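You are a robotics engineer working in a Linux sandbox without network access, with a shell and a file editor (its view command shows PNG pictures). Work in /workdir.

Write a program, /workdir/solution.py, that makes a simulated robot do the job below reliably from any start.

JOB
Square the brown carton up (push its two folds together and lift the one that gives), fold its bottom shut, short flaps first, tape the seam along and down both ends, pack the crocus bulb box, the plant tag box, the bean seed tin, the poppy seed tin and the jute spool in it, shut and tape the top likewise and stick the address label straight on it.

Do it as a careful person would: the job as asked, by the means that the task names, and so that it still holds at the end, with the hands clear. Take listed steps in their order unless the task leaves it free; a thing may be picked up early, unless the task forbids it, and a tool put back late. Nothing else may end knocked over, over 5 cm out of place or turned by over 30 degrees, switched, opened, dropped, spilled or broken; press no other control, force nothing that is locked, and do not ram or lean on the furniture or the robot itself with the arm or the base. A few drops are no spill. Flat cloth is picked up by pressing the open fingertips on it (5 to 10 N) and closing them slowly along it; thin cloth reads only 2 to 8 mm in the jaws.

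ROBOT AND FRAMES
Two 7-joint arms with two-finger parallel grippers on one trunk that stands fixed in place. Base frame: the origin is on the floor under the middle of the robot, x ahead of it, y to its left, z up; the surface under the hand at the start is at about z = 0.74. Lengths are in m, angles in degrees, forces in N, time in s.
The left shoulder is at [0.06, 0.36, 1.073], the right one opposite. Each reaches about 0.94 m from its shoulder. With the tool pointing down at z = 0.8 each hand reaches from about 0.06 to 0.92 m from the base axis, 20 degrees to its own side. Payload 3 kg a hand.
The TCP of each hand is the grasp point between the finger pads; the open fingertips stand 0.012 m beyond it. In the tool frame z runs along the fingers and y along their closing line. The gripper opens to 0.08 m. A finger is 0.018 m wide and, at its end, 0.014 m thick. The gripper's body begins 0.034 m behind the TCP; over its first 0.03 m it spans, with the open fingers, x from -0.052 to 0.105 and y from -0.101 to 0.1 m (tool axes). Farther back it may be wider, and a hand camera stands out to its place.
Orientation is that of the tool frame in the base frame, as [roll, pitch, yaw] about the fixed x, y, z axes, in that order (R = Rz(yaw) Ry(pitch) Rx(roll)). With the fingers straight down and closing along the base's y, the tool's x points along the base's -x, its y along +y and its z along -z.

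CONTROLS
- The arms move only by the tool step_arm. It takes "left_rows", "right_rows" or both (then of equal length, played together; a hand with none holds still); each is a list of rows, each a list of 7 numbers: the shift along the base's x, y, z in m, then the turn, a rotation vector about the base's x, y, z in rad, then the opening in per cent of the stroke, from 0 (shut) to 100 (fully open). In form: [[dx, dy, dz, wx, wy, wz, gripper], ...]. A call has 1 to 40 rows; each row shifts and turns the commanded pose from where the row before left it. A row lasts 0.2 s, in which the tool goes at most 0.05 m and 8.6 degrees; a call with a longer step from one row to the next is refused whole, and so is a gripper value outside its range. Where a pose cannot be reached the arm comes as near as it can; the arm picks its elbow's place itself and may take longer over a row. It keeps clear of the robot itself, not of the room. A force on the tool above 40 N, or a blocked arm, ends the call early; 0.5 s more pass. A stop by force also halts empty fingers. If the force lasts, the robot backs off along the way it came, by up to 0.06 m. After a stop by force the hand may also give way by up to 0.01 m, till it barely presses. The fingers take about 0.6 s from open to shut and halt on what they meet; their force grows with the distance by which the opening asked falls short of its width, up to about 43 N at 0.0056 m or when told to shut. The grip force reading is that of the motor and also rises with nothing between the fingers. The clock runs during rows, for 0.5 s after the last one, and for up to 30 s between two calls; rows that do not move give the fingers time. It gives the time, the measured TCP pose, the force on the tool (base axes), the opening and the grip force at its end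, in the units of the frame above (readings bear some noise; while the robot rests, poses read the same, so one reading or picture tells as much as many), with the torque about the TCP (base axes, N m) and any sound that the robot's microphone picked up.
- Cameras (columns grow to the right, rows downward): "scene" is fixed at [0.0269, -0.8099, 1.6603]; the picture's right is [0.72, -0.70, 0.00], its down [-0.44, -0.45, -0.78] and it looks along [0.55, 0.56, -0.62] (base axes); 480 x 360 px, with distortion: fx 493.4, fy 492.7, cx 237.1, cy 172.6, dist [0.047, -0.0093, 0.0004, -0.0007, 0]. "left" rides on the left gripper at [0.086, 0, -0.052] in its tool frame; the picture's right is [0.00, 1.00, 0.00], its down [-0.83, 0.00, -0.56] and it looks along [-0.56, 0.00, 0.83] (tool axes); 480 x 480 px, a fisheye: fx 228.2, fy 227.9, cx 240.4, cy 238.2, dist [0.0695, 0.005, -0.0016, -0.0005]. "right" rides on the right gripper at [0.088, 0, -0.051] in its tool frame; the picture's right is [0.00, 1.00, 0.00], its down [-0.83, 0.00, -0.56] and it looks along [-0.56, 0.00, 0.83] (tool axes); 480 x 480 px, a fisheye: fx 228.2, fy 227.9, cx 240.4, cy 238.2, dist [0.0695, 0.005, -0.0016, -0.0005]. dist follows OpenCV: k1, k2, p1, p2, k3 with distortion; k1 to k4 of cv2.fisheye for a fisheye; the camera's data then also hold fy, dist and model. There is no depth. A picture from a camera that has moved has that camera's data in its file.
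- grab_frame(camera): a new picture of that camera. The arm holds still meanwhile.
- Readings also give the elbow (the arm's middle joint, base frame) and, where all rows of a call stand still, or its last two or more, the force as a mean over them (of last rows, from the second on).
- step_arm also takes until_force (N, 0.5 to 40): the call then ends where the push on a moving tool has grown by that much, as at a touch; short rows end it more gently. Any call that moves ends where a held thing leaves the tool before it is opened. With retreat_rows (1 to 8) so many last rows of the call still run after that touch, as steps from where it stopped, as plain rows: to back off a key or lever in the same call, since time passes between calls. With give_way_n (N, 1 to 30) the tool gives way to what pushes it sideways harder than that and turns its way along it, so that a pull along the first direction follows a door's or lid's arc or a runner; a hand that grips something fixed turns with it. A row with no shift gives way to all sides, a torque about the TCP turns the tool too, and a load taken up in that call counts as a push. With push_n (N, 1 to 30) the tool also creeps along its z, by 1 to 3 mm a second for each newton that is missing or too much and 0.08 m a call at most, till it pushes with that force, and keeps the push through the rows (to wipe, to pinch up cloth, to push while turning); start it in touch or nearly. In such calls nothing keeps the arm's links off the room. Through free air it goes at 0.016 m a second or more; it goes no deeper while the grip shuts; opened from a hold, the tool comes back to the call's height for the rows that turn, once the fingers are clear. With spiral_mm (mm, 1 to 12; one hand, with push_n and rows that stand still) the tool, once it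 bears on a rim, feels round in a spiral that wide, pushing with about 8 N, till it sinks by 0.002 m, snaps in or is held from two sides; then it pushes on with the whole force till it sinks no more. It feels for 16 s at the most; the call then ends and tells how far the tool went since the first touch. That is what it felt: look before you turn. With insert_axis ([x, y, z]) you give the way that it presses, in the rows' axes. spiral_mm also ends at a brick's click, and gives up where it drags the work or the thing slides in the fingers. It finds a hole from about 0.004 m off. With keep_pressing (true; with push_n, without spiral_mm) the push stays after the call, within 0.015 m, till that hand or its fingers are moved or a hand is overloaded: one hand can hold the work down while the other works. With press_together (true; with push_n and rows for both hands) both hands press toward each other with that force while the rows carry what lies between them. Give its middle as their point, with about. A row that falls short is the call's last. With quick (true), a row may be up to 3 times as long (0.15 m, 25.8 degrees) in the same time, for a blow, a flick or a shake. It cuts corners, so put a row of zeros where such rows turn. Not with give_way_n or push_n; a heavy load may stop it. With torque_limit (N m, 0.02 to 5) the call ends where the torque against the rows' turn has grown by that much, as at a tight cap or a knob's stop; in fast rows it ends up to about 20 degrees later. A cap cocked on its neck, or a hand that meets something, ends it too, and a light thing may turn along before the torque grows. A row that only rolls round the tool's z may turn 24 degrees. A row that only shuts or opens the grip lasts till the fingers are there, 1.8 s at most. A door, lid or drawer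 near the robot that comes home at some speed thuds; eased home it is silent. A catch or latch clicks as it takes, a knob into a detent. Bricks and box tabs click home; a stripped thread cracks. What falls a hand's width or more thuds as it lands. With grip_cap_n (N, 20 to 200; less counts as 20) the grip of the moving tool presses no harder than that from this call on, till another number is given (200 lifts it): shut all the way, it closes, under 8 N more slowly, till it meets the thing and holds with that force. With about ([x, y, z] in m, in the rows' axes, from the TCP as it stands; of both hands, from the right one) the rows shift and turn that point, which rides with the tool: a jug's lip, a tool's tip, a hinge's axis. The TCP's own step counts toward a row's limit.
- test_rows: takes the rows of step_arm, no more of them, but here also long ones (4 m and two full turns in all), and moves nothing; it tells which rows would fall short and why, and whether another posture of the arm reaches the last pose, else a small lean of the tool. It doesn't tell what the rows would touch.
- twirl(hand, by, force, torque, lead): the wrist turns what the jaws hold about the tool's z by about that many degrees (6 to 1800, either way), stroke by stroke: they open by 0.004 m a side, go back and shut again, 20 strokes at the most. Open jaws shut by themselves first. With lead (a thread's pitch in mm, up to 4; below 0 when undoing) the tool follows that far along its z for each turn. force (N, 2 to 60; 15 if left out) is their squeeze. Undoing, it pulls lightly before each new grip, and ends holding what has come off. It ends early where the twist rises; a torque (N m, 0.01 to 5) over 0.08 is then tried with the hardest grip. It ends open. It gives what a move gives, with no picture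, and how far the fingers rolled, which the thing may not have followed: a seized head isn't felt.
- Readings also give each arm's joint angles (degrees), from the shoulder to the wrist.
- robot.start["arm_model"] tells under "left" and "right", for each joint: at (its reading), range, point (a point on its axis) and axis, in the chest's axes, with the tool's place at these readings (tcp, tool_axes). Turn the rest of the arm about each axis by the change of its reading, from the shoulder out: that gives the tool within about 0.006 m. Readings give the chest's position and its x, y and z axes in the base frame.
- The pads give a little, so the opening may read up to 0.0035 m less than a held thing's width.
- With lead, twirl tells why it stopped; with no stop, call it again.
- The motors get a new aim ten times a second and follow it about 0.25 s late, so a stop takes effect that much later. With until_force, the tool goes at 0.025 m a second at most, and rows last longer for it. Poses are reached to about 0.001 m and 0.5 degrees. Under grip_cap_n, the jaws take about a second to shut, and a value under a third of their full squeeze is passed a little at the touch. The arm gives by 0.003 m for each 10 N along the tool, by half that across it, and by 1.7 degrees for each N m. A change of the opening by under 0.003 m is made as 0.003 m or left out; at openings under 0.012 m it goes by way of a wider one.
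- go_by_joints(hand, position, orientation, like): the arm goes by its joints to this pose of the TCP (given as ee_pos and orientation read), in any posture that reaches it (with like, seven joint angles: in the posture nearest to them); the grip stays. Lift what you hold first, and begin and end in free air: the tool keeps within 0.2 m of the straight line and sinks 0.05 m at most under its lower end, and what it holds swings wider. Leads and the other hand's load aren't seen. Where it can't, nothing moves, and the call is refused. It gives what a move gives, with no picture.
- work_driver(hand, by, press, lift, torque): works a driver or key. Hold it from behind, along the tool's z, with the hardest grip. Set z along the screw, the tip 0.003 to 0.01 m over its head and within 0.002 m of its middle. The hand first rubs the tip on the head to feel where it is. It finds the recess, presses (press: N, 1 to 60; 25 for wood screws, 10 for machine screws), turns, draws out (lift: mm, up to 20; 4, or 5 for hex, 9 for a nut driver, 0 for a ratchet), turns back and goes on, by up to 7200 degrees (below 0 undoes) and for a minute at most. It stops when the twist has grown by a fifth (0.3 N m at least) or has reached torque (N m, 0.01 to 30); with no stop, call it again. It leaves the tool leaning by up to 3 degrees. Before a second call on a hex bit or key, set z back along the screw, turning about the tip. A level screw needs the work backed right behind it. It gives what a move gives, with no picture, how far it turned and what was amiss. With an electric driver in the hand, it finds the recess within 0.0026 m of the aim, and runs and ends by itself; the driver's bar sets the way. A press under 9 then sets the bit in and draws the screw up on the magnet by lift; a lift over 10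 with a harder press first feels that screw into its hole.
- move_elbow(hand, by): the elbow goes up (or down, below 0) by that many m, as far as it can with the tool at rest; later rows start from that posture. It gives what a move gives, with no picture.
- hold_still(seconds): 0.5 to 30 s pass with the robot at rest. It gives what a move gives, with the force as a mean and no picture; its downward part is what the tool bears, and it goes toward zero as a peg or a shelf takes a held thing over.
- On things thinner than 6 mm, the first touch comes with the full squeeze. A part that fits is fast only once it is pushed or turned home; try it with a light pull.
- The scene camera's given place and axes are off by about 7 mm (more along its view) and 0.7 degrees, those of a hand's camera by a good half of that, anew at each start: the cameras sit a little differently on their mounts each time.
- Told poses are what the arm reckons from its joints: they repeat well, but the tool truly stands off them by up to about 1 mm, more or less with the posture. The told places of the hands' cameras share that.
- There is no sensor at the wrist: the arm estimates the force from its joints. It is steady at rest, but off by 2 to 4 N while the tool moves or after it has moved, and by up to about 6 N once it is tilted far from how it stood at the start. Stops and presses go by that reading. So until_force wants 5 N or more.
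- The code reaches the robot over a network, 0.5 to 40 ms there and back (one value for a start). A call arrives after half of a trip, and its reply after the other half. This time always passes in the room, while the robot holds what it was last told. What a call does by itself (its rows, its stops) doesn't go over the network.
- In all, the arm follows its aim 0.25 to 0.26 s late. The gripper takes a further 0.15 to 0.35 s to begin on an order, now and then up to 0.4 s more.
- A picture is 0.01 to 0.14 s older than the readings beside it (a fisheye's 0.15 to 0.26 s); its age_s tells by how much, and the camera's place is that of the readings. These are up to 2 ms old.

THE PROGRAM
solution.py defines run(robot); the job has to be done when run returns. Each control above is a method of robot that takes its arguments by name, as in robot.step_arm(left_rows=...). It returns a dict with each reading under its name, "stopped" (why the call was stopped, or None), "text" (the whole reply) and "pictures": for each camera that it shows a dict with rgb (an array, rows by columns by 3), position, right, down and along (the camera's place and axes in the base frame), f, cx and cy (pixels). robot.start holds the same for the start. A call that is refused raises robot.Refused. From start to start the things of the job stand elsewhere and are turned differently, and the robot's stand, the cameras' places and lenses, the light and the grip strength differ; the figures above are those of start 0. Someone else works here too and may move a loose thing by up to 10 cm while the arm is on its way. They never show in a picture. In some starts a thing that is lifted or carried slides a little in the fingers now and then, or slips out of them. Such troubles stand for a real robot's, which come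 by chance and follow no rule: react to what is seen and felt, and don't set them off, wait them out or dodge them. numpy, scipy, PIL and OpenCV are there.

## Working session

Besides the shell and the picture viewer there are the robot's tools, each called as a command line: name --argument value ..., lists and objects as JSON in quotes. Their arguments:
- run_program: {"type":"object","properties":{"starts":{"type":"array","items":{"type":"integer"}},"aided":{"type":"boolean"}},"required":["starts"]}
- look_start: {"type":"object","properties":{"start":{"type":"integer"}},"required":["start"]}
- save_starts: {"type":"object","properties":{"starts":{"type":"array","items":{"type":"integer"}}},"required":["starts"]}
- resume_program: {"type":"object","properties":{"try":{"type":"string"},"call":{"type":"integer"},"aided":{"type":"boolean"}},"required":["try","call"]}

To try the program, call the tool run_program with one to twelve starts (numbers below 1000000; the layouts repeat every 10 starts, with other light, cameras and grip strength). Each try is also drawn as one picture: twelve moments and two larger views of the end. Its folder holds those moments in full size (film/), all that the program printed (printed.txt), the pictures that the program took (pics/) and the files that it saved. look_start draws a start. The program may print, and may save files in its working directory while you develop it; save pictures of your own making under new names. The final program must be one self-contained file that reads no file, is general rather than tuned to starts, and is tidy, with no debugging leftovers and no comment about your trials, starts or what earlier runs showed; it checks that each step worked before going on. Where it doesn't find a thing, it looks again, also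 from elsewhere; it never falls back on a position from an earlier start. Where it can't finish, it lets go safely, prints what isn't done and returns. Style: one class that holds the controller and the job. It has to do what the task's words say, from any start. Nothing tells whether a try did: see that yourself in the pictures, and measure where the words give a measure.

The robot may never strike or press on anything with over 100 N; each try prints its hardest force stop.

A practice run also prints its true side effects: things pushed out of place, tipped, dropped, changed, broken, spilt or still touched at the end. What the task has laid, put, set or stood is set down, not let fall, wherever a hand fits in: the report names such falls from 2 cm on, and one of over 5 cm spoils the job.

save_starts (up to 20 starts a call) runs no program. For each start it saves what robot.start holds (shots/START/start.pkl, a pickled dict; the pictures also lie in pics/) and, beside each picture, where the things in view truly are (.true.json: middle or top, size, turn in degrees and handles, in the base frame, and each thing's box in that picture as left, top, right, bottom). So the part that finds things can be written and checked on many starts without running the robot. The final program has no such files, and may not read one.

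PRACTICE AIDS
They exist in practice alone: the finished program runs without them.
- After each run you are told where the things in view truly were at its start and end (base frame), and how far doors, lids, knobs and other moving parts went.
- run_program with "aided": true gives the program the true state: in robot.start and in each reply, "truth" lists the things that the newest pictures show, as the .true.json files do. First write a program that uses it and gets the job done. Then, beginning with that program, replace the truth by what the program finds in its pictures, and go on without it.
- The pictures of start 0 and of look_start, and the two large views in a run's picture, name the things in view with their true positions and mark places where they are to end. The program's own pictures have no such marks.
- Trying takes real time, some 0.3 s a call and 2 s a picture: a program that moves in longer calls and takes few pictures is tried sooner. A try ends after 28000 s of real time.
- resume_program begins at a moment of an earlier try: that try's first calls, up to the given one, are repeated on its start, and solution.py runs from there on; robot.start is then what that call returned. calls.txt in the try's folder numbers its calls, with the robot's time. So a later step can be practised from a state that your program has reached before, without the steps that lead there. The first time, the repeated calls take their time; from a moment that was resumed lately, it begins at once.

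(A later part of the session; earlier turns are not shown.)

```bash
cd /workdir && sed -n 1,430p src/e_job.py
```

```text
    # ---------------------------------------------------------------- choosing places

    def surroundings(self, but=None):
        parts = feeder_parts(self.label) + ([] if but == "tape gun" else gun_parts(self.gun))
        for name, good in self.goods.items():
            if name != but:
                parts += good_parts(good)
        return parts

    def clearest(self, places, points_at):
        """Of these places, in order of liking, the one where the points stay clearest of things."""
        reliefs = [relief(self.surroundings(), margin) for margin in (0.004, 0.012, 0.024)]
        return min(places, key=lambda place: [hits(points_at(place)) for hits in reliefs])

    @staticmethod
    def footprint(thing, low, high):
        return (axes(thing)[0] + UP * 0.002
                + filled((*low, 0), (*high, 0)) @ about(UP, thing.yaw).T)

    def choose_place(self):
        """Where the carton is worked on: on the table, clear of things, in reach of both arms."""
        x = max(0.64, self.table_edge + 0.10)
        y = -0.14 + 1.3 * (x - 0.64)
        places = [SimpleNamespace(x=x, y=y + aside, yaw=TAPING_YAW)
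                  for aside in (0, 0.02, -0.02, 0.04, 0.06, -0.04, 0.08)]
        self.place = self.clearest(places, lambda place: self.footprint(place, (-0.14, -0.09),
                                                                        (0.14, 0.09)))

    # ---------------------------------------------------------------- squaring up

    def slide_blank(self):
        """Slides the flat carton, under both hands, to where its folds are free to take."""
        blank = self.carton
        nearer = np.clip(0.65 - blank.x, -0.09, 0)

        def pressing(at, height=0.004):
            foot, along, ahead = axes(at)
            return {hand: tips_at(foot - along * side * 0.13 + ahead * nearer + UP * height,
                                  pointing(-UP, -along * side), 100) for hand, side in SIDE.items()}

        def room(at):
            poses = [pose for angle in (2, 46, 55) for pose in self.on_folds(at, angle, -0.008).values()]
            return np.vstack([self.footprint(at, (-0.185, -0.125), (0.185, 0.125)),
                              *map(hand_points, poses)])

        x = max(0.645, self.table_edge + 0.12)
        places = [altered(blank, x=x + ahead, y=-0.17 + aside, yaw=-85.0)
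                  for ahead in (0, 0.03) for aside in sorted(np.arange(-9, 10) / 100, key=abs)]
        if abs(blank.x - x) < 0.04 and abs(blank.y + 0.17) < 0.09 and abs(blank.yaw + 85) < 9:
            places.insert(0, blank)
        goal = self.clearest(places, room)
        if goal is blank:
            return
        self.hop(pressing(blank, 0.04), 0.25)
        self.move(pressing(blank), speed=0.008)
        self.move(*(pressing(blend(blank, goal, share)) for share in steps(0, 1, 0.2)),
                  speed=0.012, turning=3)
        self.move(pressing(goal, 0.03), speed=0.01)
        self.see_carton(goal)

    @staticmethod
    def on_folds(tube, angle, squeeze):
        """Both hands at the folds of a lying tube that they have sheared to that angle. They lean
        back as the walls rise, and the left one climbs to keep its camera off the table."""
        foot, along, _ = axes(tube)
        right_fold = foot + along * (LONG + WIDE * cosd(tube.shear)) / 2
        left_fold = right_fold - along * (LONG + WIDE * cosd(angle))

        turn = leaning(-along, np.interp(angle, (35, 55, 70, 100), (0, 24, 28, 52)), -along)
        height = np.interp(angle, (35, 55, 66, 78, 100), (0.002, 0.010, 0.013, 0.028, 0.053))
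        push = squeeze - CARD * sind(angle) + max(0, height - 0.004) * cosd(angle) / sind(angle)
        left = (left_fold + along * push + UP * height - turn @ (-HALF_FINGER, 0, TIP), turn, 70)

        turn = leaning(along, np.interp(angle, (28, 62), (0, 25)), along)
        contact = (right_fold + along * (CARD * sind(angle) - squeeze)
                   + UP * (0.005 + WIDE * sind(angle - 2)))
        depth = min(0.012, 0.0012 + 0.055 * sind(angle))
        return {LEFT: left, RIGHT: (contact - turn @ (-HALF_FINGER, 0, TIP - depth), turn, 70)}

    def open_tube(self):
        """Pushes the folds together, lifts the right one, and bends the creases past square."""
        if self.carton.shear < 10:
            self.slide_blank()
        tube = self.carton
        first = max(2.0, tube.shear)

        def at(angle):
            return self.on_folds(tube, angle, np.interp(angle, (8, 25, 55), (0.0148, 0.006, 0.002)))

        ready = self.on_folds(tube, first, -0.008)
        self.hop(shifted(ready, UP * 0.08), 0.25)
        self.approach(ready)
        self.move(at(first), speed=0.005)
        if first < 10 and (self.force(RIGHT) - self.force(LEFT)) @ axes(tube)[1] < 16:
            raise RuntimeError("the carton's folds are not between the hands")
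        self.move(at(first), *map(at, steps(first, max(first, 15), 2)), speed=0.005)
        self.move(*map(at, steps(max(first, 15), 100, 4)), speed=0.012, turning=4)
        self.wait(5)
        self.move(*(self.on_folds(tube, angle, -0.001) for angle in steps(100, 50, 5)),
                  self.on_folds(tube, 50, -0.012), speed=0.014, turning=5)
        foot, along, _ = axes(tube)
        x, y, _ = foot + along * (0.036 + WIDE * (cosd(tube.shear) - cosd(56)) / 2)
        self.see_carton(altered(tube, x=x, y=y, shear=56.0))

    def stand_up(self):
        """Pinches the upper bottom flap and tips the tube onto its top end."""
        tube = self.carton
        foot, along, ahead = axes(tube)
        depth = WIDE * sind(tube.shear) + 2 * CARD
        pivot = foot + ahead * HALF_TUBE
        pinch = foot - ahead * (HALF_TUBE - 0.012) + UP * (depth - CARD / 2)
        fingers = (ahead * cosd(25) - along * sind(25)) * cosd(6) - UP * sind(6)
        turn = pointing(fingers, np.cross(UP, fingers))
        goal = self.clearest([altered(tube, stance=UPRIGHT, x=self.place.x, y=self.place.y - aside)
                              for aside in (0.02, 0.04, 0.06)],
                             lambda at: self.footprint(at, (-0.17, -0.08), (0.17, 0.08)))
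        back = axes(goal)[0] - ahead * depth / 2 - pivot

        def tipped(angle, lift=0.003):
            return {RIGHT: (pivot + back * sind(angle) + about(-along, angle) @ (pinch - pivot)
                            + UP * lift, about(-along, angle * 87 / 90) @ turn, 0)}

        taking = {RIGHT: (pinch, turn, 60)}
        self.travel({**self.parked(LEFT), RIGHT: (np.array([0.48, -0.36, 1.05]), DOWN, 60)},
                    shifted(taking, UP * 0.12 - fingers * 0.07), shifted(taking, -fingers * 0.05))
        self.approach(taking)
        self.take("bottom flap", 0.0015, 0.006, RIGHT)
        self.move(*map(tipped, steps(0, 90, 4)), tipped(90, -0.001), speed=0.02, turning=4.1)
        self.grip(35, RIGHT)
        self.move(shifted(self.here(RIGHT), UP * 0.05), speed=0.02)
        self.see_carton(goal)

    @staticmethod
    def pinch_pose(carton, name, camera, offset, lean, opening):
        """A hand on the edge of a flap, off its middle and leaning toward the camera's side."""
        hinge, out = flap_hinge(carton, name)
        along, _ = flap_axes(out, getattr(carton, name))
        return (hinge + camera * offset + along * (FLAP - 0.012),
                pointing(-along * cosd(lean) - camera * sind(lean), camera), opening)

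    def on_long_flaps(self, carton, lift=0.0, opening=0):
        """Each hand on one long flap, at opposite ends so that the hands pass each other."""
        along = axes(carton)[1]
        lean = np.interp(0.16 - WIDE * cosd(carton.shear), (0.04, 0.13), (33, 0))
        return shifted({hand: self.pinch_pose(carton, hand, -along * side, 0.08, lean, opening)
                        for hand, side in SIDE.items()}, UP * lift)

    def guide(self, *phases):
        """Pinches both long flaps, and takes the carton through these phases. Each gives what is
        to change, and for how many seconds that is held."""
        carton = self.carton
        taking = self.on_long_flaps(carton, 0, 45)
        self.hop(drawn_back(taking, 0.045), carton_top(carton)[2] - TABLE + 0.15)
        self.approach(taking)
        self.take("long flap", 0.0015, 0.006, LEFT, RIGHT)
        for changes, seconds in phases:
            goal = altered(carton, **changes)
            lift = 0.0 if "left" in changes else 0.003
            count = max(abs(getattr(goal, key) - getattr(carton, key)) for key in changes) / 5
            self.move(*(self.on_long_flaps(blend(carton, goal, share), lift)
                        for share in [0, *steps(0, 1, 1 / max(count, 1))]), speed=0.013, turning=5)
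            if seconds:
                self.wait(seconds)
            carton = goal
        self.move(self.on_long_flaps(carton), speed=0.005)
        self.grip(40, LEFT, RIGHT)
        self.move(drawn_back(self.aim, 0.045), speed=0.02)
        self.see_carton(carton)

    def square_tube(self):
        """Shears the walls until they stay square, turns the tube into its place, and bends the
        long flaps outward so that the short ones can be reached."""
        self.guide(({"left": 0.0, "right": 0.0}, 0), ({"shear": 134.0}, 25), ({"shear": 90.0}, 0),
                   ({**vars(self.place), "yaw": FOLDING_YAW}, 0),
                   ({"left": -62.0, "right": -62.0}, 5), ({"left": -34.0, "right": -34.0}, 0))

    def raise_long_flaps(self):
        """Brings the long flaps upright: pushed from so low, they would lift the carton."""
        self.guide(({"left": 9.0, "right": 9.0}, 10), ({"left": 0.0, "right": 0.0}, 0),
                   (vars(self.place), 0))

    # ---------------------------------------------------------------- folding

    @staticmethod
    def push_pose(carton, name, angle, radius, lean, opening, gap=0.0, face=1):
        """A hand whose fingertips push a flap on its outer face, or on its inner one (-1)."""
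        hinge, out = flap_hinge(carton, name)
        along, normal = flap_axes(out, angle)
        point = hinge + along * radius + face * normal * (CARD / 2 + gap)
        return tips_on(point, face * normal, leaning(out, lean, out), opening)

    def fold_short_flaps(self):
        """Folds both short flaps in at once, and holds them far past shut so that they stay down."""
        carton = self.carton
        first = min(carton.near, carton.far)

        def at(angle, gap=0.0):
            radius = np.interp(angle, (50, 125, 155), (0.058, 0.040, 0.034))
            lean = np.interp(angle, (0, 70, 125), (0, 14, 4))
            return {hand: self.push_pose(carton, name, angle, radius, lean, 0, gap)
                    for hand, name in ((LEFT, "near"), (RIGHT, "far"))}

        self.travel(self.raised(at(first, 0.018), carton_top(carton)[2] - TABLE + 0.16))
        self.move(at(first, 0.018), speed=0.025)
        self.move(*map(at, [first, *steps(first, 120, 8)]), speed=0.01)
        self.move(*map(at, steps(120, 158, 5)), speed=0.004, until_force=24)
        self.wait(15)
        self.move(*map(at, steps(150, 80, 10)), speed=0.01)
        self.see_carton(altered(carton, near=88.0, far=88.0, left=-40.0, right=-40.0))

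    def fold_long_flaps(self):
        """Folds both long flaps over the short ones, and holds them shut until they lean in."""
        carton = self.carton
        first = min(carton.left, carton.right)

        def at(angle, gap=0.0):
            return {hand: self.push_pose(carton, hand, angle, 0.058, 35, 80, gap) for hand in SIDE}

        self.hop(at(first, 0.02), carton_top(carton)[2] - TABLE + 0.12)
        self.move(*map(at, [first, *steps(first, 30, 8)]), speed=0.009)
        self.move(*map(at, steps(30, 90, 8)), at(90, -0.003), speed=0.009)
        self.wait(12)
        self.move(*map(at, steps(90, 45, 8)), speed=0.01)
        self.see_carton(altered(carton, left=53.0, right=53.0, near=89.0, far=89.0))

    # ---------------------------------------------------------------- taping

    @staticmethod
    def on_gun(gun, ahead, opening, spin=0, pitch=0.0, slope=0.0):
        """The right hand on the handle, pitched toward the gun's nose, about which the gun is raised
        to that slope."""
        foot, along, left = axes(gun)
        place = foot + along * GUN_NOSE + (GUN_NOSE - ahead) * (UP * sind(slope) - along * cosd(slope))
        return {RIGHT: (place + UP * GUN_GRIP_HEIGHT, about(left, -pitch) @ about(UP, gun.yaw + spin) @ DOWN, opening)}

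    def reach_for_gun(self, ahead, spin=0, pitch=0.0):
        """Brings the open fingers down round the handle, looking at it twice on the way."""
        self.hop(self.raised(self.on_gun(self.gun, 0, 100, spin), 0.2), 0.25)
        flipped = self.gun.flipped
        self.see_gun(self.gun)
        self.travel(shifted(self.on_gun(self.gun, 0, 100, spin), UP * 0.06))
        near = fitted(self.look(RIGHT), "gun", gun_colours, [self.gun], 0.012)
        if near.match < 0.3 or apart(near, self.gun) > 0.01 or near.flipped != flipped:
            raise RuntimeError("the tape gun is no longer where it was")
        taking = self.on_gun(self.gun, ahead, 70, spin, pitch)
        self.travel(shifted(taking, UP * 0.04))
        self.approach(taking)

    def take_gun(self):
        """Takes the handle with one finger up against the roll, which keeps the gun from twisting."""
        self.reach_for_gun(GUN_SEAT - 0.008)
        self.gun_home = self.gun_home or self.gun
        self.grip(34, RIGHT)
        self.move(self.on_gun(self.gun, GUN_SEAT + 0.003, 34), speed=0.003)
        self.take("tape gun's handle", 0.018, 0.027, RIGHT)
        self.loads.update(self.on_gun(self.gun_home, GUN_SEAT, 0))

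    def see_gun(self, guess):
        self.gun = self.see_near("tape gun", RIGHT, lambda views: find_gun(views, guess))

    def gun_astray(self):
        gun, home = self.gun, self.gun_home
        return home and (gun.flipped or apart(gun, home) > 0.025 or abs(wrap(gun.yaw - home.yaw)) > 15)

    def gun_spin(self):
        return 0 if abs(wrap(self.gun.yaw - 70)) < 125 else 180

    def free_for(self, pose, parts):
        """Whether the right hand gets to that pose at the gun, clear of those parts and all else."""
        hits = relief(self.surroundings(but="tape gun") + carton_parts(self.carton) + parts, 0.004)
        return (all(in_reach(RIGHT, pose[0] + UP * lift, pose[1]) for lift in (0, 0.2))
                and not hits(hand_points(pose)) and not hits(forearm_points(RIGHT, pose)))

    def gun_hemmed_in(self):
        grips = [(0.0, 0.0)] + [(GUN_BUTT, 22.0)] * self.gun.flipped
        return not all(self.free_for(self.on_gun(self.gun, ahead, 70, self.gun_spin(), pitch)[RIGHT], [])
                       for ahead, pitch in grips)

    def any_gun_grip(self):
        """The most upright way of getting the fingers round the gun's handle."""
        for lean, heading, ahead, spin in itertools.product(
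                (0, 12, 24, 36), range(0, 360, 45), (-0.025, -0.06, -0.095), (0, 180)):
            place, turn, _ = self.on_gun(self.gun, ahead, 0, spin)[RIGHT]
            pose = (place, about(about(UP, heading) @ AHEAD, lean) @ turn, 65)
            if self.free_for(pose, gun_parts(self.gun)[1:]):
                return {RIGHT: pose}
        raise RuntimeError("no hand can get at the tape gun")

    def drag_gun(self):
        """Draws a gun that has fallen too far off, or too near something, toward its place."""
        taking = self.any_gun_grip()
        self.hop({**self.parked(LEFT, taking[RIGHT]), **self.raised(shifted(taking, opening=100), 0.2)}, 0.25)
        self.see_gun(self.gun)
        taking = self.any_gun_grip()
        self.travel(shifted(taking, UP * 0.05))
        self.approach(taking)
        self.take("tape gun's handle", 0.018, 0.036, RIGHT, force=20)
        goal = altered(blend(self.gun, self.gun_home, min(1, 0.1 / apart(self.gun, self.gun_home))), yaw=self.gun.yaw)
        self.move(shifted(self.here(RIGHT), axes(goal)[0] - axes(self.gun)[0] + UP * 0.002), speed=0.008)
        self.grip(65, RIGHT)
        self.move(self.raised(self.here(RIGHT), 0.08), speed=0.015)
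        self.travel(self.raised(shifted(self.here(RIGHT), opening=100), 0.22))
        self.see_gun(goal)

    def headroom(self, first, last):
        """The height at which the gun, however it is turned, is clear of all between two places."""
        way = np.linspace(axes(first)[0], axes(last)[0], 8)
        corners = np.vstack(self.surroundings(but="tape gun") + carton_parts(self.carton))
        near = np.linalg.norm((corners[:, None] - way)[..., :2], axis=2).min(1) < GUN_NOSE + 0.04
        return np.max(corners[near, 2] - TABLE, initial=0.02) + 0.075

    def tidy_gun(self):
        """Lays a gun that has fallen back in its place. One that lies the wrong way up is lifted by
        its butt till it hangs, and swung down the other way."""
        spin = self.gun_spin()
        last = (spin + 180 * self.gun.flipped) % 360
        home = altered(self.gun_home, yaw=min(self.gun_home.yaw, 15.0)) if last else self.gun_home
        self.travel(self.parked(LEFT, self.on_gun(self.gun, 0, 0)[RIGHT]))
        if self.gun.flipped:
            self.reach_for_gun(GUN_BUTT, spin, 22)
            self.take("tape gun's handle", 0.018, 0.027, RIGHT, force=20)
            self.move(*(self.on_gun(self.gun, GUN_BUTT, 0, spin, 22, slope) for slope in steps(0, 70, 7)), speed=0.015)
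            self.hop(shifted(self.on_gun(home, GUN_BUTT, 0, last, 50, 77), UP * 0.02), 0.42, 0.025)
            self.move(*(self.on_gun(home, GUN_BUTT, 0, last, slope * 0.65, slope) for slope in steps(77, 7, 7)), speed=0.012)
            self.move(self.on_gun(home, GUN_BUTT, 0, last), speed=0.004, until_force=14)
            self.grip(45, RIGHT)
            self.hop(self.raised(self.on_gun(home, 0, 100, last), 0.24), 0.1)
        else:
            self.reach_for_gun(GUN_SEAT - 0.008, spin)
            self.take("tape gun's handle", 0.018, 0.027, RIGHT)
            self.loads.update(self.on_gun(home, GUN_SEAT - 0.008, 0, last))
            self.put_down(RIGHT, self.loads[RIGHT], self.headroom(self.gun, home))
        self.see_gun(home)

    def hold_aside(self, carton, ahead):
        """The left hand presses on the left rim of the shut carton, out of the seam's way."""
        _, along, left = axes(carton)
        holding = {LEFT: tips_on(carton_top(carton) + left * 0.06 + along * ahead - UP * 0.009,
                                 UP, leaning(left, 23, left), 90)}
        self.travel(shifted(holding, left * 0.06 + UP * 0.07), shifted(holding, UP * 0.03))
        self.move(holding, speed=0.007)

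    def let_go_aside(self, carton):
        self.move(shifted(self.here(LEFT), UP * 0.03), speed=0.008)
        self.travel(shifted(self.here(LEFT), axes(carton)[2] * 0.1 + UP * 0.06), self.parked(LEFT))

    def on_roller(self, ahead, height, slope, droop=0.0, aside=0.0):
        """The right hand with the gun's roller so far ahead of and over the middle of the seam."""
        _, along, left = axes(self.carton)
        turn = pointing(left, UP * sind(slope) - along * cosd(slope))
        roller = carton_top(self.carton) + along * ahead + left * aside + UP * height
        return {RIGHT: (roller - turn @ ROLLER, turn @ about(ACROSS, -droop), 0)}

    def bring_gun(self):
        """Brings the gun over the far end, and tells how far it has drooped in the fingers."""
        self.take_gun()
        gripped = gun_in_hand(*self.look(RIGHT), *self.measured(RIGHT))
        self.move(shifted(self.here(RIGHT), UP * 0.04), speed=0.012)
        self.travel(self.raised(self.here(RIGHT), 0.22), self.on_roller(0.12, 0.1, 70, aside=-0.15),
                    self.on_roller(END + 0.035, 0.05, 95), speed=0.03)
        droop, depth = gun_in_hand(*self.look(RIGHT), *self.measured(RIGHT)) - gripped
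        if abs(droop) > 15 or abs(depth) > 0.007:
            raise RuntimeError("the tape gun has slid in the fingers")
        return droop

    def run_gun(self, droop):
        """Rolls the tape up the far end, along the seam and down the near end, and cuts it."""
        _, along, left = axes(self.carton)
        leg = 0.048 if self.carton.taped else 0.052

        def roller(ahead, height, slope):
            return self.on_roller(ahead, height, slope, droop)

        def press(ahead, height, slope, farther=0.0, higher=0.0):
            """Steps the roller on till it bears firmly, or begins to pry the fingers apart."""
            for _ in range(16):
                self.move(roller(ahead, height, slope), speed=0.004)
                push = (free - self.force(RIGHT)) @ unit(along * farther + UP * higher)
                if push > 7 or self.width(RIGHT) > unpried + 0.00045:
                    return ahead if farther else height
                ahead, height = ahead + farther, height + higher
            raise RuntimeError("the tape gun's roller doesn't bear on the carton")

        self.move(roller(END + 0.034, -leg, 92), speed=0.02)
        free = self.force(RIGHT)
        self.move(roller(END + 0.024, -leg, 92), speed=0.004)
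        free, unpried = (free + self.force(RIGHT)) / 2, self.width(RIGHT)
        wall = press(END + 0.006, -leg, 92, farther=-0.003)
        self.move(roller(wall, -0.002, 92), speed=0.005)
        self.move(*(roller(END - 0.004 + 0.007 * cosd(angle), 0.009 * sind(angle), 92 - angle / 4)
                    for angle in (30, 60, 90)), speed=0.004)

        unpried = self.width(RIGHT)
        top = press(END - 0.008, 0.008, 70, higher=-0.0012)
        self.move(roller(0.04, top, 70), speed=0.008)
        self.move(shifted(self.here(LEFT), UP * 0.04), speed=0.008)
        self.move(shifted(self.here(LEFT), left * 0.15 + UP * 0.02))
        self.hold_aside(self.carton, 0.0)
        for ahead, goal, slope in ((0.04, -0.03, 63), (-0.03, 0.004 - END, 56)):
            top = press(ahead, top, slope + 7, higher=-0.0012)
            self.move(roller(goal, top - 0.0005, slope), speed=0.008)
        self.move(*(roller(-END - 0.018 * sind(angle), (top + 0.006) * cosd(angle) - 0.006, 56 - angle * 44 / 90)
                    for angle in steps(0, 90, 15)), speed=0.012)

        wall, unpried = -END - 0.011, self.width(RIGHT)
        for height, goal in ((-0.006, -0.028), (-0.028, 0.002 - leg)):
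            wall = press(wall, height, 12, farther=0.0012)
            self.move(roller(wall, goal, 12), speed=0.004)
        self.move(*(roller(wall - 0.008, -0.044, slope) for slope in steps(12, 52, 6)), speed=0.01, turning=3.1)
        for ahead in steps(wall - 0.008, wall + 0.014, 0.002):
            if self.heard("snap") or (free - self.force(RIGHT)) @ along > 11:
                break
            self.move(roller(ahead, -0.044, 52), speed=0.004)
        self.move(roller(-END - 0.04, -0.044, 52), speed=0.008)
        self.move(roller(-END - 0.04, 0.08, 70), speed=0.02)

    def tape_seam(self):
        """Holds the long flaps shut with the left hand, and tapes them with the right."""
        carton = self.carton
        along = axes(carton)[1]
        opening = np.interp(min(carton.left, carton.right), (37, 53), (100, 55))
        holding = {LEFT: tips_on(carton_top(carton) - along * 0.085 - UP * 0.009, UP,
                                 leaning(-along, 20, -along), opening)}
        self.travel(shifted(holding, UP * 0.09))
        self.move(holding, speed=0.007)
        self.run_gun(self.bring_gun())
        self.carton = altered(carton, **dict.fromkeys(FLAPS, 90.0))
        self.let_go_aside(carton)
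        self.move(self.raised(self.here(RIGHT), 0.36), speed=0.02)
        self.put_down(RIGHT, self.loads[RIGHT])
```

```bash
cd /workdir && sed -n 431,850p src/e_job.py
```

```text
        self.see_gun(self.gun_home)
        self.see_carton(self.carton, doubted=True)

    def check_seam(self):
        if self.see_tape():
            self.seams += 1
        else:
            self.see_carton(self.carton)
            self.tape_seam()

    # ---------------------------------------------------------------- turning over

    def quarter_turn(self, first, last, opening, squeeze):
        """Takes the carton between the fingertips and tips it away from the robot by a quarter
        turn. First and last tell where it is held: ahead of its place, and over the table."""
        carton, goal = self.carton, altered(self.carton, **vars(self.place))

        def holding(share, gap, lift=0.0):
            foot, along, left = axes(blend(carton, goal, share))
            angle = 90 * share
            point = (foot + along * (first[0] + share * (last[0] - first[0]))
                     + UP * (first[1] * cosd(angle) + last[1] * sind(angle) + lift))
            camera = about(left, angle - 90) @ UP
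            return {hand: tips_at(point + left * side * (WIDE / 2 + CARD + gap),
                                  pointing(-left * side, camera), opening)
                    for hand, side in SIDE.items()}

        self.travel(holding(0, 0.07, 0.14), holding(0, 0.03))
        self.move(holding(0, -squeeze), speed=0.006)
        self.move(*(holding(share, -squeeze, 0.008) for share in [0, *steps(0, 1, 1 / 18)]),
                  speed=0.014, turning=5.1)
        self.move(holding(1, -squeeze), speed=0.004)
        self.move(holding(1, 0.03), speed=0.008)
        self.travel(holding(1, 0.07, 0.14))
        return goal

    def tip_on_end(self):
        goal = self.quarter_turn((0.0, 0.15), (0.03, END), 25, 0.006)
        self.see_carton(altered(goal, stance=ON_END, taped=True, shear=90.0, **dict.fromkeys(FLAPS, 0.0)))

    def tip_upright(self):
        goal = self.quarter_turn((-0.085, 0.155), (0.155 - END, 0.085 + (WALL + CARD) / 2),
                                 60, 0.010)
        self.see_carton(altered(goal, stance=UPRIGHT))

    # ---------------------------------------------------------------- packing

    def spread_long_flaps(self):
        """Bends the long top flaps right down, so that they stay out of the hand's way."""
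        carton = self.carton
        first = max(carton.left, carton.right)

        def at(angle, gap=0.0):
            return {hand: self.push_pose(carton, hand, angle, 0.058, 20, 70, gap, face=-1) for hand in SIDE}

        self.hop(shifted(at(first, 0.009), UP * 0.04), 0.26)
        self.move(at(first, 0.009), speed=0.01)
        self.move(*map(at, [*steps(first, -138, 10), *steps(-138, -50, 12)]), speed=0.012)
        self.see_carton(altered(carton, left=-71.0, right=-71.0))

    def shift_carton(self, goal):
        """Moves the open carton over the table by its two short flaps."""
        carton = self.carton

        def holding(at, lift=0.0, opening=0):
            left = axes(at)[2]
            return shifted({hand: self.pinch_pose(at, name, left * SIDE[hand], 0.055, 0, opening)
                            for hand, name in ((LEFT, "near"), (RIGHT, "far"))}, UP * lift)

        self.hop(holding(carton, 0.05, 35), 0.26)
        self.approach(holding(carton, 0, 35))
        self.take("short flap", 0.0015, 0.006, LEFT, RIGHT)
        self.move(*(holding(blend(carton, goal, share), 0.003) for share in [0, *steps(0, 1, 0.25)]),
                  holding(goal), speed=0.012, turning=3)
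        self.grip(35, LEFT, RIGHT)
        self.move(holding(goal, 0.05, 35), speed=0.02)
        self.see_carton(goal)

    @staticmethod
    def grasps(good, awkward, dearest):
        """Ways to take a good from above, each with its cost, its pose, and the good's corners in
        the frame of the hand that has it. Awkward ones only serve to fetch it nearer."""
        tilts = (0, 12, -12) + (24, -24, 36, -36, 48, -48) * awkward
        rolls = (0,) + (10, -10, 20, -20) * awkward
        if good.axis == 2:
            ways = [(spin, 0, good.size[1]) for spin in range(0, 360, 12)]
        elif good.axis == 0:
            ways, tilts, rolls = [(good.yaw + half, 0, good.size[1]) for half in (0, 180)], (-22, -14), (0,)
        else:
            ways = [(good.yaw + quarter * 90, askew, good.size[1 - quarter % 2])
                    for quarter in range(4) for askew in (0, 14, -14) + (28, -28, 42, -42) * awkward]
        top = axes(good)[0] + UP * (good.size[2] / 2 + 0.003 if good.axis == 0 else good.size[2] - 0.003)
        corners = good_parts(good)[0]
        for (spin, askew, width), tilt, roll in itertools.product(ways, tilts, rolls):
            needed = (width + 2 * HALF_FINGER * abs(sind(askew))) / cosd(askew) + abs(roll) * 0.0004
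            cost = abs(tilt) / 8 + abs(askew) / 5 + abs(roll) / 4 + 3 * (width > 0.06) + 0.3 * (1 - cosd(spin))
            if needed < STROKE - 0.008 and cost < dearest:
                square, turn = (about(UP, spin + off) @ DOWN @ about(ACROSS, tilt) @ about(AHEAD, roll)
                                for off in (0, askew))
                place = top - 0.006 * turn[:, 2] * (1, 1, 0) - UP * abs(tilt) * 0.00006
                yield cost, (place, turn, min(100, (needed + 0.024) / STROKE * 100)), (corners - place) @ square

    @staticmethod
    def crossing(hand, good):
        """The cost of reaching over to the other arm's side."""
        return 10 * max(0, -SIDE[hand] * (good.y + 0.05) - 0.05)

    def free_grasps(self, carton, good, hands, margin, awkward, dearest):
        """The grasps that a hand reaches and that are clear of all else, the easiest first."""
        hits = relief(self.surroundings(but=good.name) + carton_parts(carton), margin)
        plans = [SimpleNamespace(good=good, hand=hand, taking=pose, corners=corners, spot=None,
                                 cost=cost + self.crossing(hand, good))
                 for cost, pose, corners in self.grasps(good, awkward, dearest) for hand in hands]
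        for plan in sorted(plans, key=lambda plan: plan.cost):
            place, turn, _ = plan.taking
            if all(in_reach(plan.hand, place + UP * lift, turn) for lift in (0, 0.2)):
                points = hand_points(plan.taking)
                overhang = points[:, 0] - 0.3 * (points[:, 2] - TABLE)
                if (max(overhang) < max(0.89, good.x + 0.045) and not hits(points)
                        and not hits(forearm_points(plan.hand, plan.taking))):
                    yield plan

    def free_spots(self, good, hand):
        """The tins, being low, go to the ends, where the short flaps dip in when they are folded.
        The boxes are stacked on one side, and the spool goes to the other."""
        if good.name.endswith("tin"):
            return [spot for spot in ("near", "far") if not self.spots[spot]]
        stacks = [spot for spot in SIDE if self.spots[spot]
                  and good.axis is None and self.spots[spot][0].axis is None]
        return stacks or sorted((spot for spot in SIDE if not self.spots[spot]), key=hand.__ne__)

    def delivery(self, carton, hand, spot, corners):
        """The lowest pose in which a hand can hold a good over its spot in the carton."""
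        foot, along, left = axes(carton)
        out = {"near": -along, "far": along, "left": left, "right": -left}[spot]
        under = 2 * CARD + sum(good.size[2] for good in self.spots[spot])
        if spot in ("near", "far"):
            turn, room, farthest, lowest = leaning(-out, 10, -out), LONG / 2, 0.059, 0.072
        elif spot == hand:
            turn, room, farthest, lowest = leaning(-out, 14, out), WIDE / 2, 0.036, 0.059
        else:
            turn, room, farthest, lowest = leaning(-out, 3, -out), WIDE / 2, 0.042, 0.068
        points = corners @ turn.T
        return (foot + out * min(farthest, room - 0.008 - max(points @ out))
                + UP * max(lowest, under + 0.002 - min(points[:, 2])), turn, 0)

    def plan_delivery(self, carton, good, hands, margin, dearest=np.inf):
        """The easiest way to pack a good with the carton standing there, or None."""
        if good.axis == 0:
            return None
        for plan in self.free_grasps(carton, good, hands, margin, False, dearest):
            for spot in self.free_spots(good, plan.hand):
                place, turn, _ = laying = self.delivery(carton, plan.hand, spot, plan.corners)
                if all(in_reach(plan.hand, place + UP * lift, turn) for lift in (0, 0.17)):
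                    return altered(plan, laying=laying, spot=spot)
        return None

    @staticmethod
    def setting_down(good, taking):
        """The good as it will stand, and the hand's pose for that. A tin or spool that lies on
        its side is tipped so far that it settles on its end."""
        place, turn, opening = taking
        if good.axis != 0:
            return good, taking
        foot, tip = axes(good)[0], about(turn[:, 1], 62)
        lowest = ((good_parts(good)[0] - foot) @ tip.T)[:, 2].min()
        middle = tip @ (UP * good.size[2] / 2) * (1, 1, 0)
        return (altered(good, size=GOODS[good.name], axis=2),
                (foot + tip @ (place - foot) - middle - UP * lowest, tip @ turn, opening))

    def plan_fetching(self, carton, good, hands, margin, dearest=np.inf):
        """A way to set a good down beside the carton's lane, where it is easy to pack from."""
        others = self.surroundings(but=good.name) + carton_parts(carton)
        hits, crowds = relief(others, 0.012), relief(others, 0.035)
        rests = [altered(good, x=x, y=y, yaw=good.yaw + spin) for spin in (0, 30, -30, 60, -60)
                 for x in np.arange(self.table_edge + 0.06, 0.78, 0.03)
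                 for y in np.arange(-0.62, 0.42, 0.03) if abs(y - self.place.y) > LANE + 0.07]
        rests = [rest for rest in rests if not crowds(good_parts(rest)[0])]
        for plan in itertools.islice(self.free_grasps(carton, good, hands, margin, True, dearest), 8):
            standing, (place, turn, opening) = self.setting_down(good, plan.taking)
            for rest in sorted(rests, key=lambda rest: np.hypot(rest.x - good.x, rest.y - good.y)
                               + self.crossing(plan.hand, rest) + abs(rest.yaw - good.yaw) / 1000):
                spin = about(UP, rest.yaw - good.yaw)
                laying = (axes(rest)[0] + spin @ (place - axes(good)[0]), spin @ turn, opening)
                if (all(in_reach(plan.hand, laying[0] + UP * lift, laying[1]) for lift in (0, 0.2))
                        and not hits(hand_points(laying)) and not hits(forearm_points(plan.hand, laying))):
                    stood = altered(standing, x=rest.x, y=rest.y, yaw=rest.yaw)
                    if self.plan_delivery(self.open_carton(), stood, SIDE, 0.016, 2):
                        return altered(plan, laying=(*laying[:2], 0), rest=stood)
                    rests.remove(rest)
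        return None

    def plan_clearing(self):
        """A way to set aside a good that the carton would stand on or in front of, or None."""
        plans = (self.plan_fetching(self.carton, good, SIDE, margin) for margin in (0.012, 0.004)
                 for good in self.goods.values() if abs(good.y - self.place.y) < LANE)
        return next(filter(None, plans), None)

    def open_carton(self):
        """The carton as it stands when packing begins."""
        return SimpleNamespace(**vars(self.place), shear=90.0, stance=UPRIGHT, taped=True,
                               near=0.0, far=0.0, left=-65.0, right=-65.0)

    def plan_packing(self):
        """Where the carton has to stand for the next move of a good, and that move."""
        carton, home = self.carton, self.open_carton()
        hits = relief(self.surroundings(), 0.008)
        stands = [altered(carton, x=home.x, y=home.y + aside, yaw=home.yaw)
                  for aside in (0, 0.04, -0.05, 0.09, -0.1, 0.14, -0.15, 0.2, 0.25)]
        stands = [carton] + [stand for stand in stands if not any(
            hits(self.footprint(blend(carton, stand, share), (-0.115, -0.08), (0.115, 0.08)))
            for share in (0.4, 0.7, 1))]
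        goods = sorted(self.goods.values(), key=lambda good: -good.size[0] * good.size[1])
        awkward = [good for good in goods if not self.plan_delivery(home, good, SIDE, 0.012)]
        for (margin, dearest), stand in itertools.product(((0.012, 7), (0.012, 30), (0.004, 30), (0, 30)), stands):
            for planner, choice in ((self.plan_delivery, goods), (self.plan_fetching, awkward)):
                for good in choice:
                    plan = planner(stand, good, SIDE, margin, dearest)
                    if plan:
                        return stand, planner, plan
        raise RuntimeError("no hand can get at the " + " or the ".join(self.goods))

    def move_good(self, planner, plan):
        """Takes a close look at a good, plans its move anew, and carries it out."""
        hand, name = plan.hand, plan.good.name
        other = LEFT if hand == RIGHT else RIGHT
        self.hop({**self.parked(other, plan.taking, plan.laying),
                  **self.raised({hand: (*plan.taking[:2], 100)}, 0.245)}, 0.245)
        self.goods[name] = self.see_near(
            name, hand, lambda views: find_good(views, name, self.carton, self.gun, plan.good))
        plan = (planner(self.carton, self.goods[name], [hand], 0.008)
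                or planner(self.carton, self.goods[name], [hand], 0.0))
        if not plan:
            return
        self.hop(shifted({hand: plan.taking}, UP * 0.05, 100), 0.245)
        good = fitted(self.look(hand), name, good_parts, [plan.good], 0.012)
        if good.match < 0.35 or apart(good, plan.good) > 0.01:
            return
        shift = axes(good)[0] - axes(plan.good)[0]
        self.move(shifted({hand: plan.taking}, shift + UP * 0.04), speed=0.004)
        self.approach(shifted({hand: plan.taking}, shift))
        self.take(name, 0.018, 0.078, hand, force=20)
        self.loads[hand] = plan.taking
        self.put_down(hand, plan.laying)
        if plan.spot:
            views = self.see_carton(self.carton)
            if find_good(views, name, self.carton, self.gun) or not find_packed(views, name, self.carton):
                raise RuntimeError(f"the {name} is not in the carton")
            self.spots[plan.spot].append(self.goods.pop(name))
        else:
            self.goods[name] = plan.rest

    def clear_lane(self):
        self.move_good(self.plan_fetching, self.plan_clearing())

    def pack_one(self):
        stand, planner, plan = self.plan_packing()
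        if stand is self.carton:
            self.move_good(planner, plan)
        else:
            self.shift_carton(stand)

    # ---------------------------------------------------------------- labelling

    def on_label(self, back, lift, pitch, opening):
        foot, along, left = axes(self.label)
        point = foot - along * (LABEL_LONG / 2 - 0.016 + back) + UP * (LABEL_HEIGHT + lift)
        return {RIGHT: tips_at(point, leaning(-along, 90 - pitch, -left), opening)}

    def room_for_label(self):
        """How far the carton has to go to the left for the wrist to come down at the label."""
        poses = [self.on_label(back, 0, 36, 32)[RIGHT] for back in (0, 0.04)]
        points = np.vstack([hand_points(pose) for pose in poses]
                           + [forearm_points(RIGHT, pose) for pose in poses])
        return min(np.arange(0, 0.21, 0.02), key=lambda aside: relief(
            carton_parts(altered(self.carton, y=self.carton.y + aside)), 0.004)(points))

    def push_aside(self):
        """Pushes the shut carton to the left with the open fingers."""
        carton, aside = self.carton, self.room_for_label() + 0.015
        _, along, left = axes(carton)
        point = carton_top(carton) - left * (WIDE / 2 + CARD) - UP * 0.03
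        pushing = {RIGHT: tips_on(point, -left, pointing(-UP, -left), 100)}
        self.hop({**self.parked(LEFT, pushing[RIGHT]), **shifted(pushing, -left * 0.015)}, 0.2)
        way = unit(left + ACROSS)
        self.move(shifted(pushing, way * aside), speed=0.01)
        self.move(shifted(pushing, way * (aside - 0.015)), speed=0.01)
        x, y, _ = axes(carton)[0] + way * aside
        self.see_carton(altered(carton, x=x, y=y))

    def take_label(self):
        """Pinches the end of the label that stands out from its feeder, and peels it off."""
        pinching = self.on_label
        self.hop({**self.parked(LEFT), **pinching(0.07, 0.15, 60, 100)}, 0.25)
        self.label = self.see_near("label", RIGHT, lambda views: find_label(views, self.label))
        self.travel(pinching(0.04, 0.04, 42, 32), pinching(0.035, 0, 36, 32), speed=0.02)
        self.move(pinching(0, 0, 36, 32), speed=0.008)
        self.move(pinching(0, 0.007, 36, 14), speed=0.003)
        self.move(pinching(0, 0.013, 36, 0), pinching(0, 0.013, 36, 0), speed=0.003, grip_cap_n=200)
        self.move(pinching(-0.01, 0.06, 36, 0), speed=0.006)
        self.move(pinching(-0.01, 0.14, 40, 0), speed=0.012)

    def stick_label(self):
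        """Lays the label along the seam, far edge first, and pins it while the finger comes free."""
        carton = self.carton
        _, along, left = axes(carton)
        top = carton_top(carton)

        def laying(slope, lift=0.0, back=0.0, opening=0):
            point = (top + along * (LABEL_LONG / 2 - 0.005 - back) + UP * (0.001 + lift)
                     + 0.076 * (UP * sind(slope) - along * cosd(slope)) + 0.022 * unit(UP - along))
            return {RIGHT: tips_at(point, leaning(-along, 45, -left), opening)}

        aside = about(UP, -10) @ left
        pinning = {LEFT: tips_on(top + along * 0.036 + left * 0.015 - UP * 0.006, UP,
                                 leaning(aside, 42, aside), 0)}
        self.take_label()
        self.travel(laying(55, 0.06), speed=0.025)
        self.move(laying(55), speed=0.01)
        self.move(*map(laying, steps(55, 0, 9)), speed=0.007)
        self.travel(shifted(pinning, left * 0.08 + UP * 0.08), shifted(pinning, UP * 0.025))
        self.move(pinning, speed=0.006)
        self.move(laying(0, 0.003, 0, 12))
        self.move(laying(0, 0.003, 0.03, 12), laying(0, 0.04, 0.05, 12), speed=0.004)
        self.let_go_aside(carton)
        self.see_carton(carton)

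    def press_label(self):
        top, along = carton_top(self.carton), axes(self.carton)[1]
        for opening, ahead in itertools.product((8, 55), (0.0, 0.04, -0.04)):
            touching = {RIGHT: tips_at(top + along * ahead, pointing(-UP, -along), opening)}
            self.hop({**self.parked(LEFT), **shifted(touching, UP * 0.008)}, top[2] - TABLE + 0.035, 0.025)
            self.move(shifted(touching, -UP * 0.004), speed=0.002, until_force=12)
        self.label_pressed = True
        self.see_carton(self.carton)

    # ---------------------------------------------------------------- the job

    def turn_for_folding(self):
        self.shift_carton(altered(self.carton, **{**vars(self.place), "yaw": FOLDING_YAW}))

    def next_step(self):
        """The step that the carton's present state calls for, or None when the job is done."""
        carton = self.carton
        if not carton:
            return self.survey
        if carton.stance == LYING and carton.shear < 10 and self.plan_clearing():
            return self.clear_lane
        if carton.stance == LYING:
            return self.open_tube if carton.shear < 45 else self.stand_up
        if self.gun_astray():
            return self.drag_gun if self.gun_hemmed_in() and apart(self.gun, self.gun_home) > 0.03 else self.tidy_gun
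        if carton.stance == ON_END:
            return self.tip_upright
        if self.seams == 2:
            if self.label_angle is None:
                return self.push_aside if self.room_for_label() else self.stick_label
            return None if self.label_pressed else self.press_label
        if self.seams == 1 and not carton.taped:
            return self.tip_on_end
        if self.seams == 1 and self.goods:
            return self.spread_long_flaps if max(carton.left, carton.right) > -50 else self.pack_one
        if min(carton.near, carton.far) < 75:
            if abs(carton.yaw - FOLDING_YAW) > 10 or abs(carton.shear - 90) > 6:
                return self.turn_for_folding if self.seams else self.square_tube
            return self.fold_short_flaps
        least = min(carton.left, carton.right)
        if least < 28:
            return self.raise_long_flaps if least < -20 else self.fold_long_flaps
        return self.tape_seam if least < 80 else self.check_seam

    def let_go(self):
        for hand in (RIGHT, LEFT):
            self.withdraw(hand)

    def recover(self):
        """After a mishap: frees the hands, and finds out how everything stands."""
        self.let_go()
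        if self.carton:
            views = self.see_carton(self.carton, doubted=True)
            self.see_things(views + self.look_out(LOOKOUTS[0]), self.carton, self.goods)

    def undone(self):
        tasks = [("folding and taping the bottom", self.seams > 0),
                 *((f"packing the {name}", self.seams > 0 and name not in self.goods) for name in GOODS),
                 ("shutting and taping the top", self.seams > 1),
                 ("sticking the label on straight",
                  self.label_pressed and self.label_angle is not None and abs(self.label_angle) < 8),
                 ("putting the tape gun back", not self.gun_astray())]
        return [task for task, done in tasks if not done]

    def work(self):
        """Takes step after step till the job is done, or till one has been tried too often."""
        tries, mishap = Counter(), None
        while step := self.recover if mishap else self.next_step():
            stage = (step.__name__, self.seams, len(self.goods))
            tries[stage] += 1
            if tries[stage] > 7:
                break
            try:
                step()
                mishap = None
            except Exception as error:
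                mishap = error
                print(f"{step.__name__.replace('_', ' ')}: {mishap}")
        if step:
            with contextlib.suppress(RuntimeError, self.robot.Refused):
                self.let_go()
        if undone := self.undone():
            print("Not done: " + "; ".join(undone))


def run(robot):
    Packer(robot).work()
```

```bash
cd /workdir && cat src/d_see.py
```

```text
    # ---------------------------------------------------------------- looking

    def look(self, *hands):
        pictures = {hand: self.robot.grab_frame(camera=hand)["pictures"][hand] for hand in hands}
        return [balanced(mounted(view_of(hand, pictures[hand]), self.mounts[hand])) for hand in hands]

    @staticmethod
    def overlook(thing, height):
        """Both hands over a thing, with their cameras looking at it from either side."""
        middle = np.clip(axes(thing)[0], (0.6, -0.21, TABLE), (0.66, 0.1, TABLE))
        return {hand: (middle + ACROSS * side * 0.12 + UP * height,
                       pointing(-UP, ACROSS * side), 100) for hand, side in SIDE.items()}

    def look_out(self, places):
        self.hop({hand: (np.array([*place, TABLE + 0.34]), DOWN, 100)
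                  for hand, place in zip(SIDE, places)}, 0.3)
        return self.look(*SIDE)

    def seek(self, what, views, find, otherwise=None):
        """Finds a thing in these views, or else looks for it from one place after another."""
        found = map(find, itertools.chain([views], map(self.look_out, LOOKOUTS)))
        if thing := next(filter(None, found), otherwise):
            return thing
        raise RuntimeError(f"the {what} is nowhere to be seen")

    def survey(self):
        """Finds the flat carton, calibrates the cameras on it, and finds all else."""
        self.mounts = {hand: np.zeros(6) for hand in SIDE}
        views = self.look_out(LOOKOUTS[0])
        blank = self.seek("carton", views, find_blank)
        for height in (0.34, 0.2):
            self.travel(self.overlook(blank, height))
            views += self.look(*SIDE)
        blank = self.seek("carton", views, find_blank)
        self.mounts, blank = calibration(views, blank)
        views = [mounted(view, self.mounts[view.hand]) for view in views]
        self.table_edge = find_table_edge(views)
        self.see_things(views[:4], blank, GOODS)
        self.choose_place()
        self.carton = blank

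    def see_things(self, views, carton, names):
        """Finds the gun, the label feeder and these goods, of which some may be in the carton."""
        self.gun = self.seek("tape gun", views, lambda views: find_gun(views, self.gun))
        self.label = self.seek("label feeder", views, find_feeder)
        for name in list(names):
            self.goods[name] = self.seek(name, views, lambda views: find_good(views, name, carton, self.gun),
                                         carton.taped and find_packed(views[:2], name, carton))
            if spot := getattr(self.goods[name], "spot", None):
                self.spots[spot].append(self.goods.pop(name))

    def see_carton(self, guess, doubted=False):
        """Looks at the carton from over it, and notes how it stands and how its flaps are."""
        self.carton = guess
        top = max(part[:, 2].max() for part in carton_parts(guess)) - TABLE
        top = max(top, 0.26 * doubted)
        self.travel(self.raised(self.here(*SIDE), top + 0.04))
        for hand in SIDE:
            self.unwind(hand)
        self.travel(self.overlook(guess, np.clip(top + 0.13, 0.28, 0.42)))
        views = self.look(*SIDE)
        self.carton = self.seek("carton", views, lambda views: find_carton(views, guess, doubted))
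        if self.seams == 2:
            self.label_angle = label_on_carton(views, self.carton)
        return views

    def see_tape(self):
        """Whether tape runs along the seam and down both ends."""
        carton = self.carton
        _, along, left = axes(carton)
        top = carton_top(carton)
        self.hop({LEFT: (top - along * 0.15 + UP * 0.08, pointing(-UP, -along), 100),
                  RIGHT: (top + along * 0.14 - left * 0.03 + UP * 0.09, pointing(-UP, 1.5 * along - left), 100)},
                 top[2] - TABLE + 0.08)
        return all(min(tape_shares(view, carton, -SIDE[view.hand])) > 0.78 for view in self.look(*SIDE))

    def see_near(self, what, hand, find):
        """Finds a thing that the hand is about to take, in that hand's view."""
        thing = find(self.look(hand))
        if not thing:
            raise RuntimeError(f"the {what} is no longer where it was")
        return thing
```

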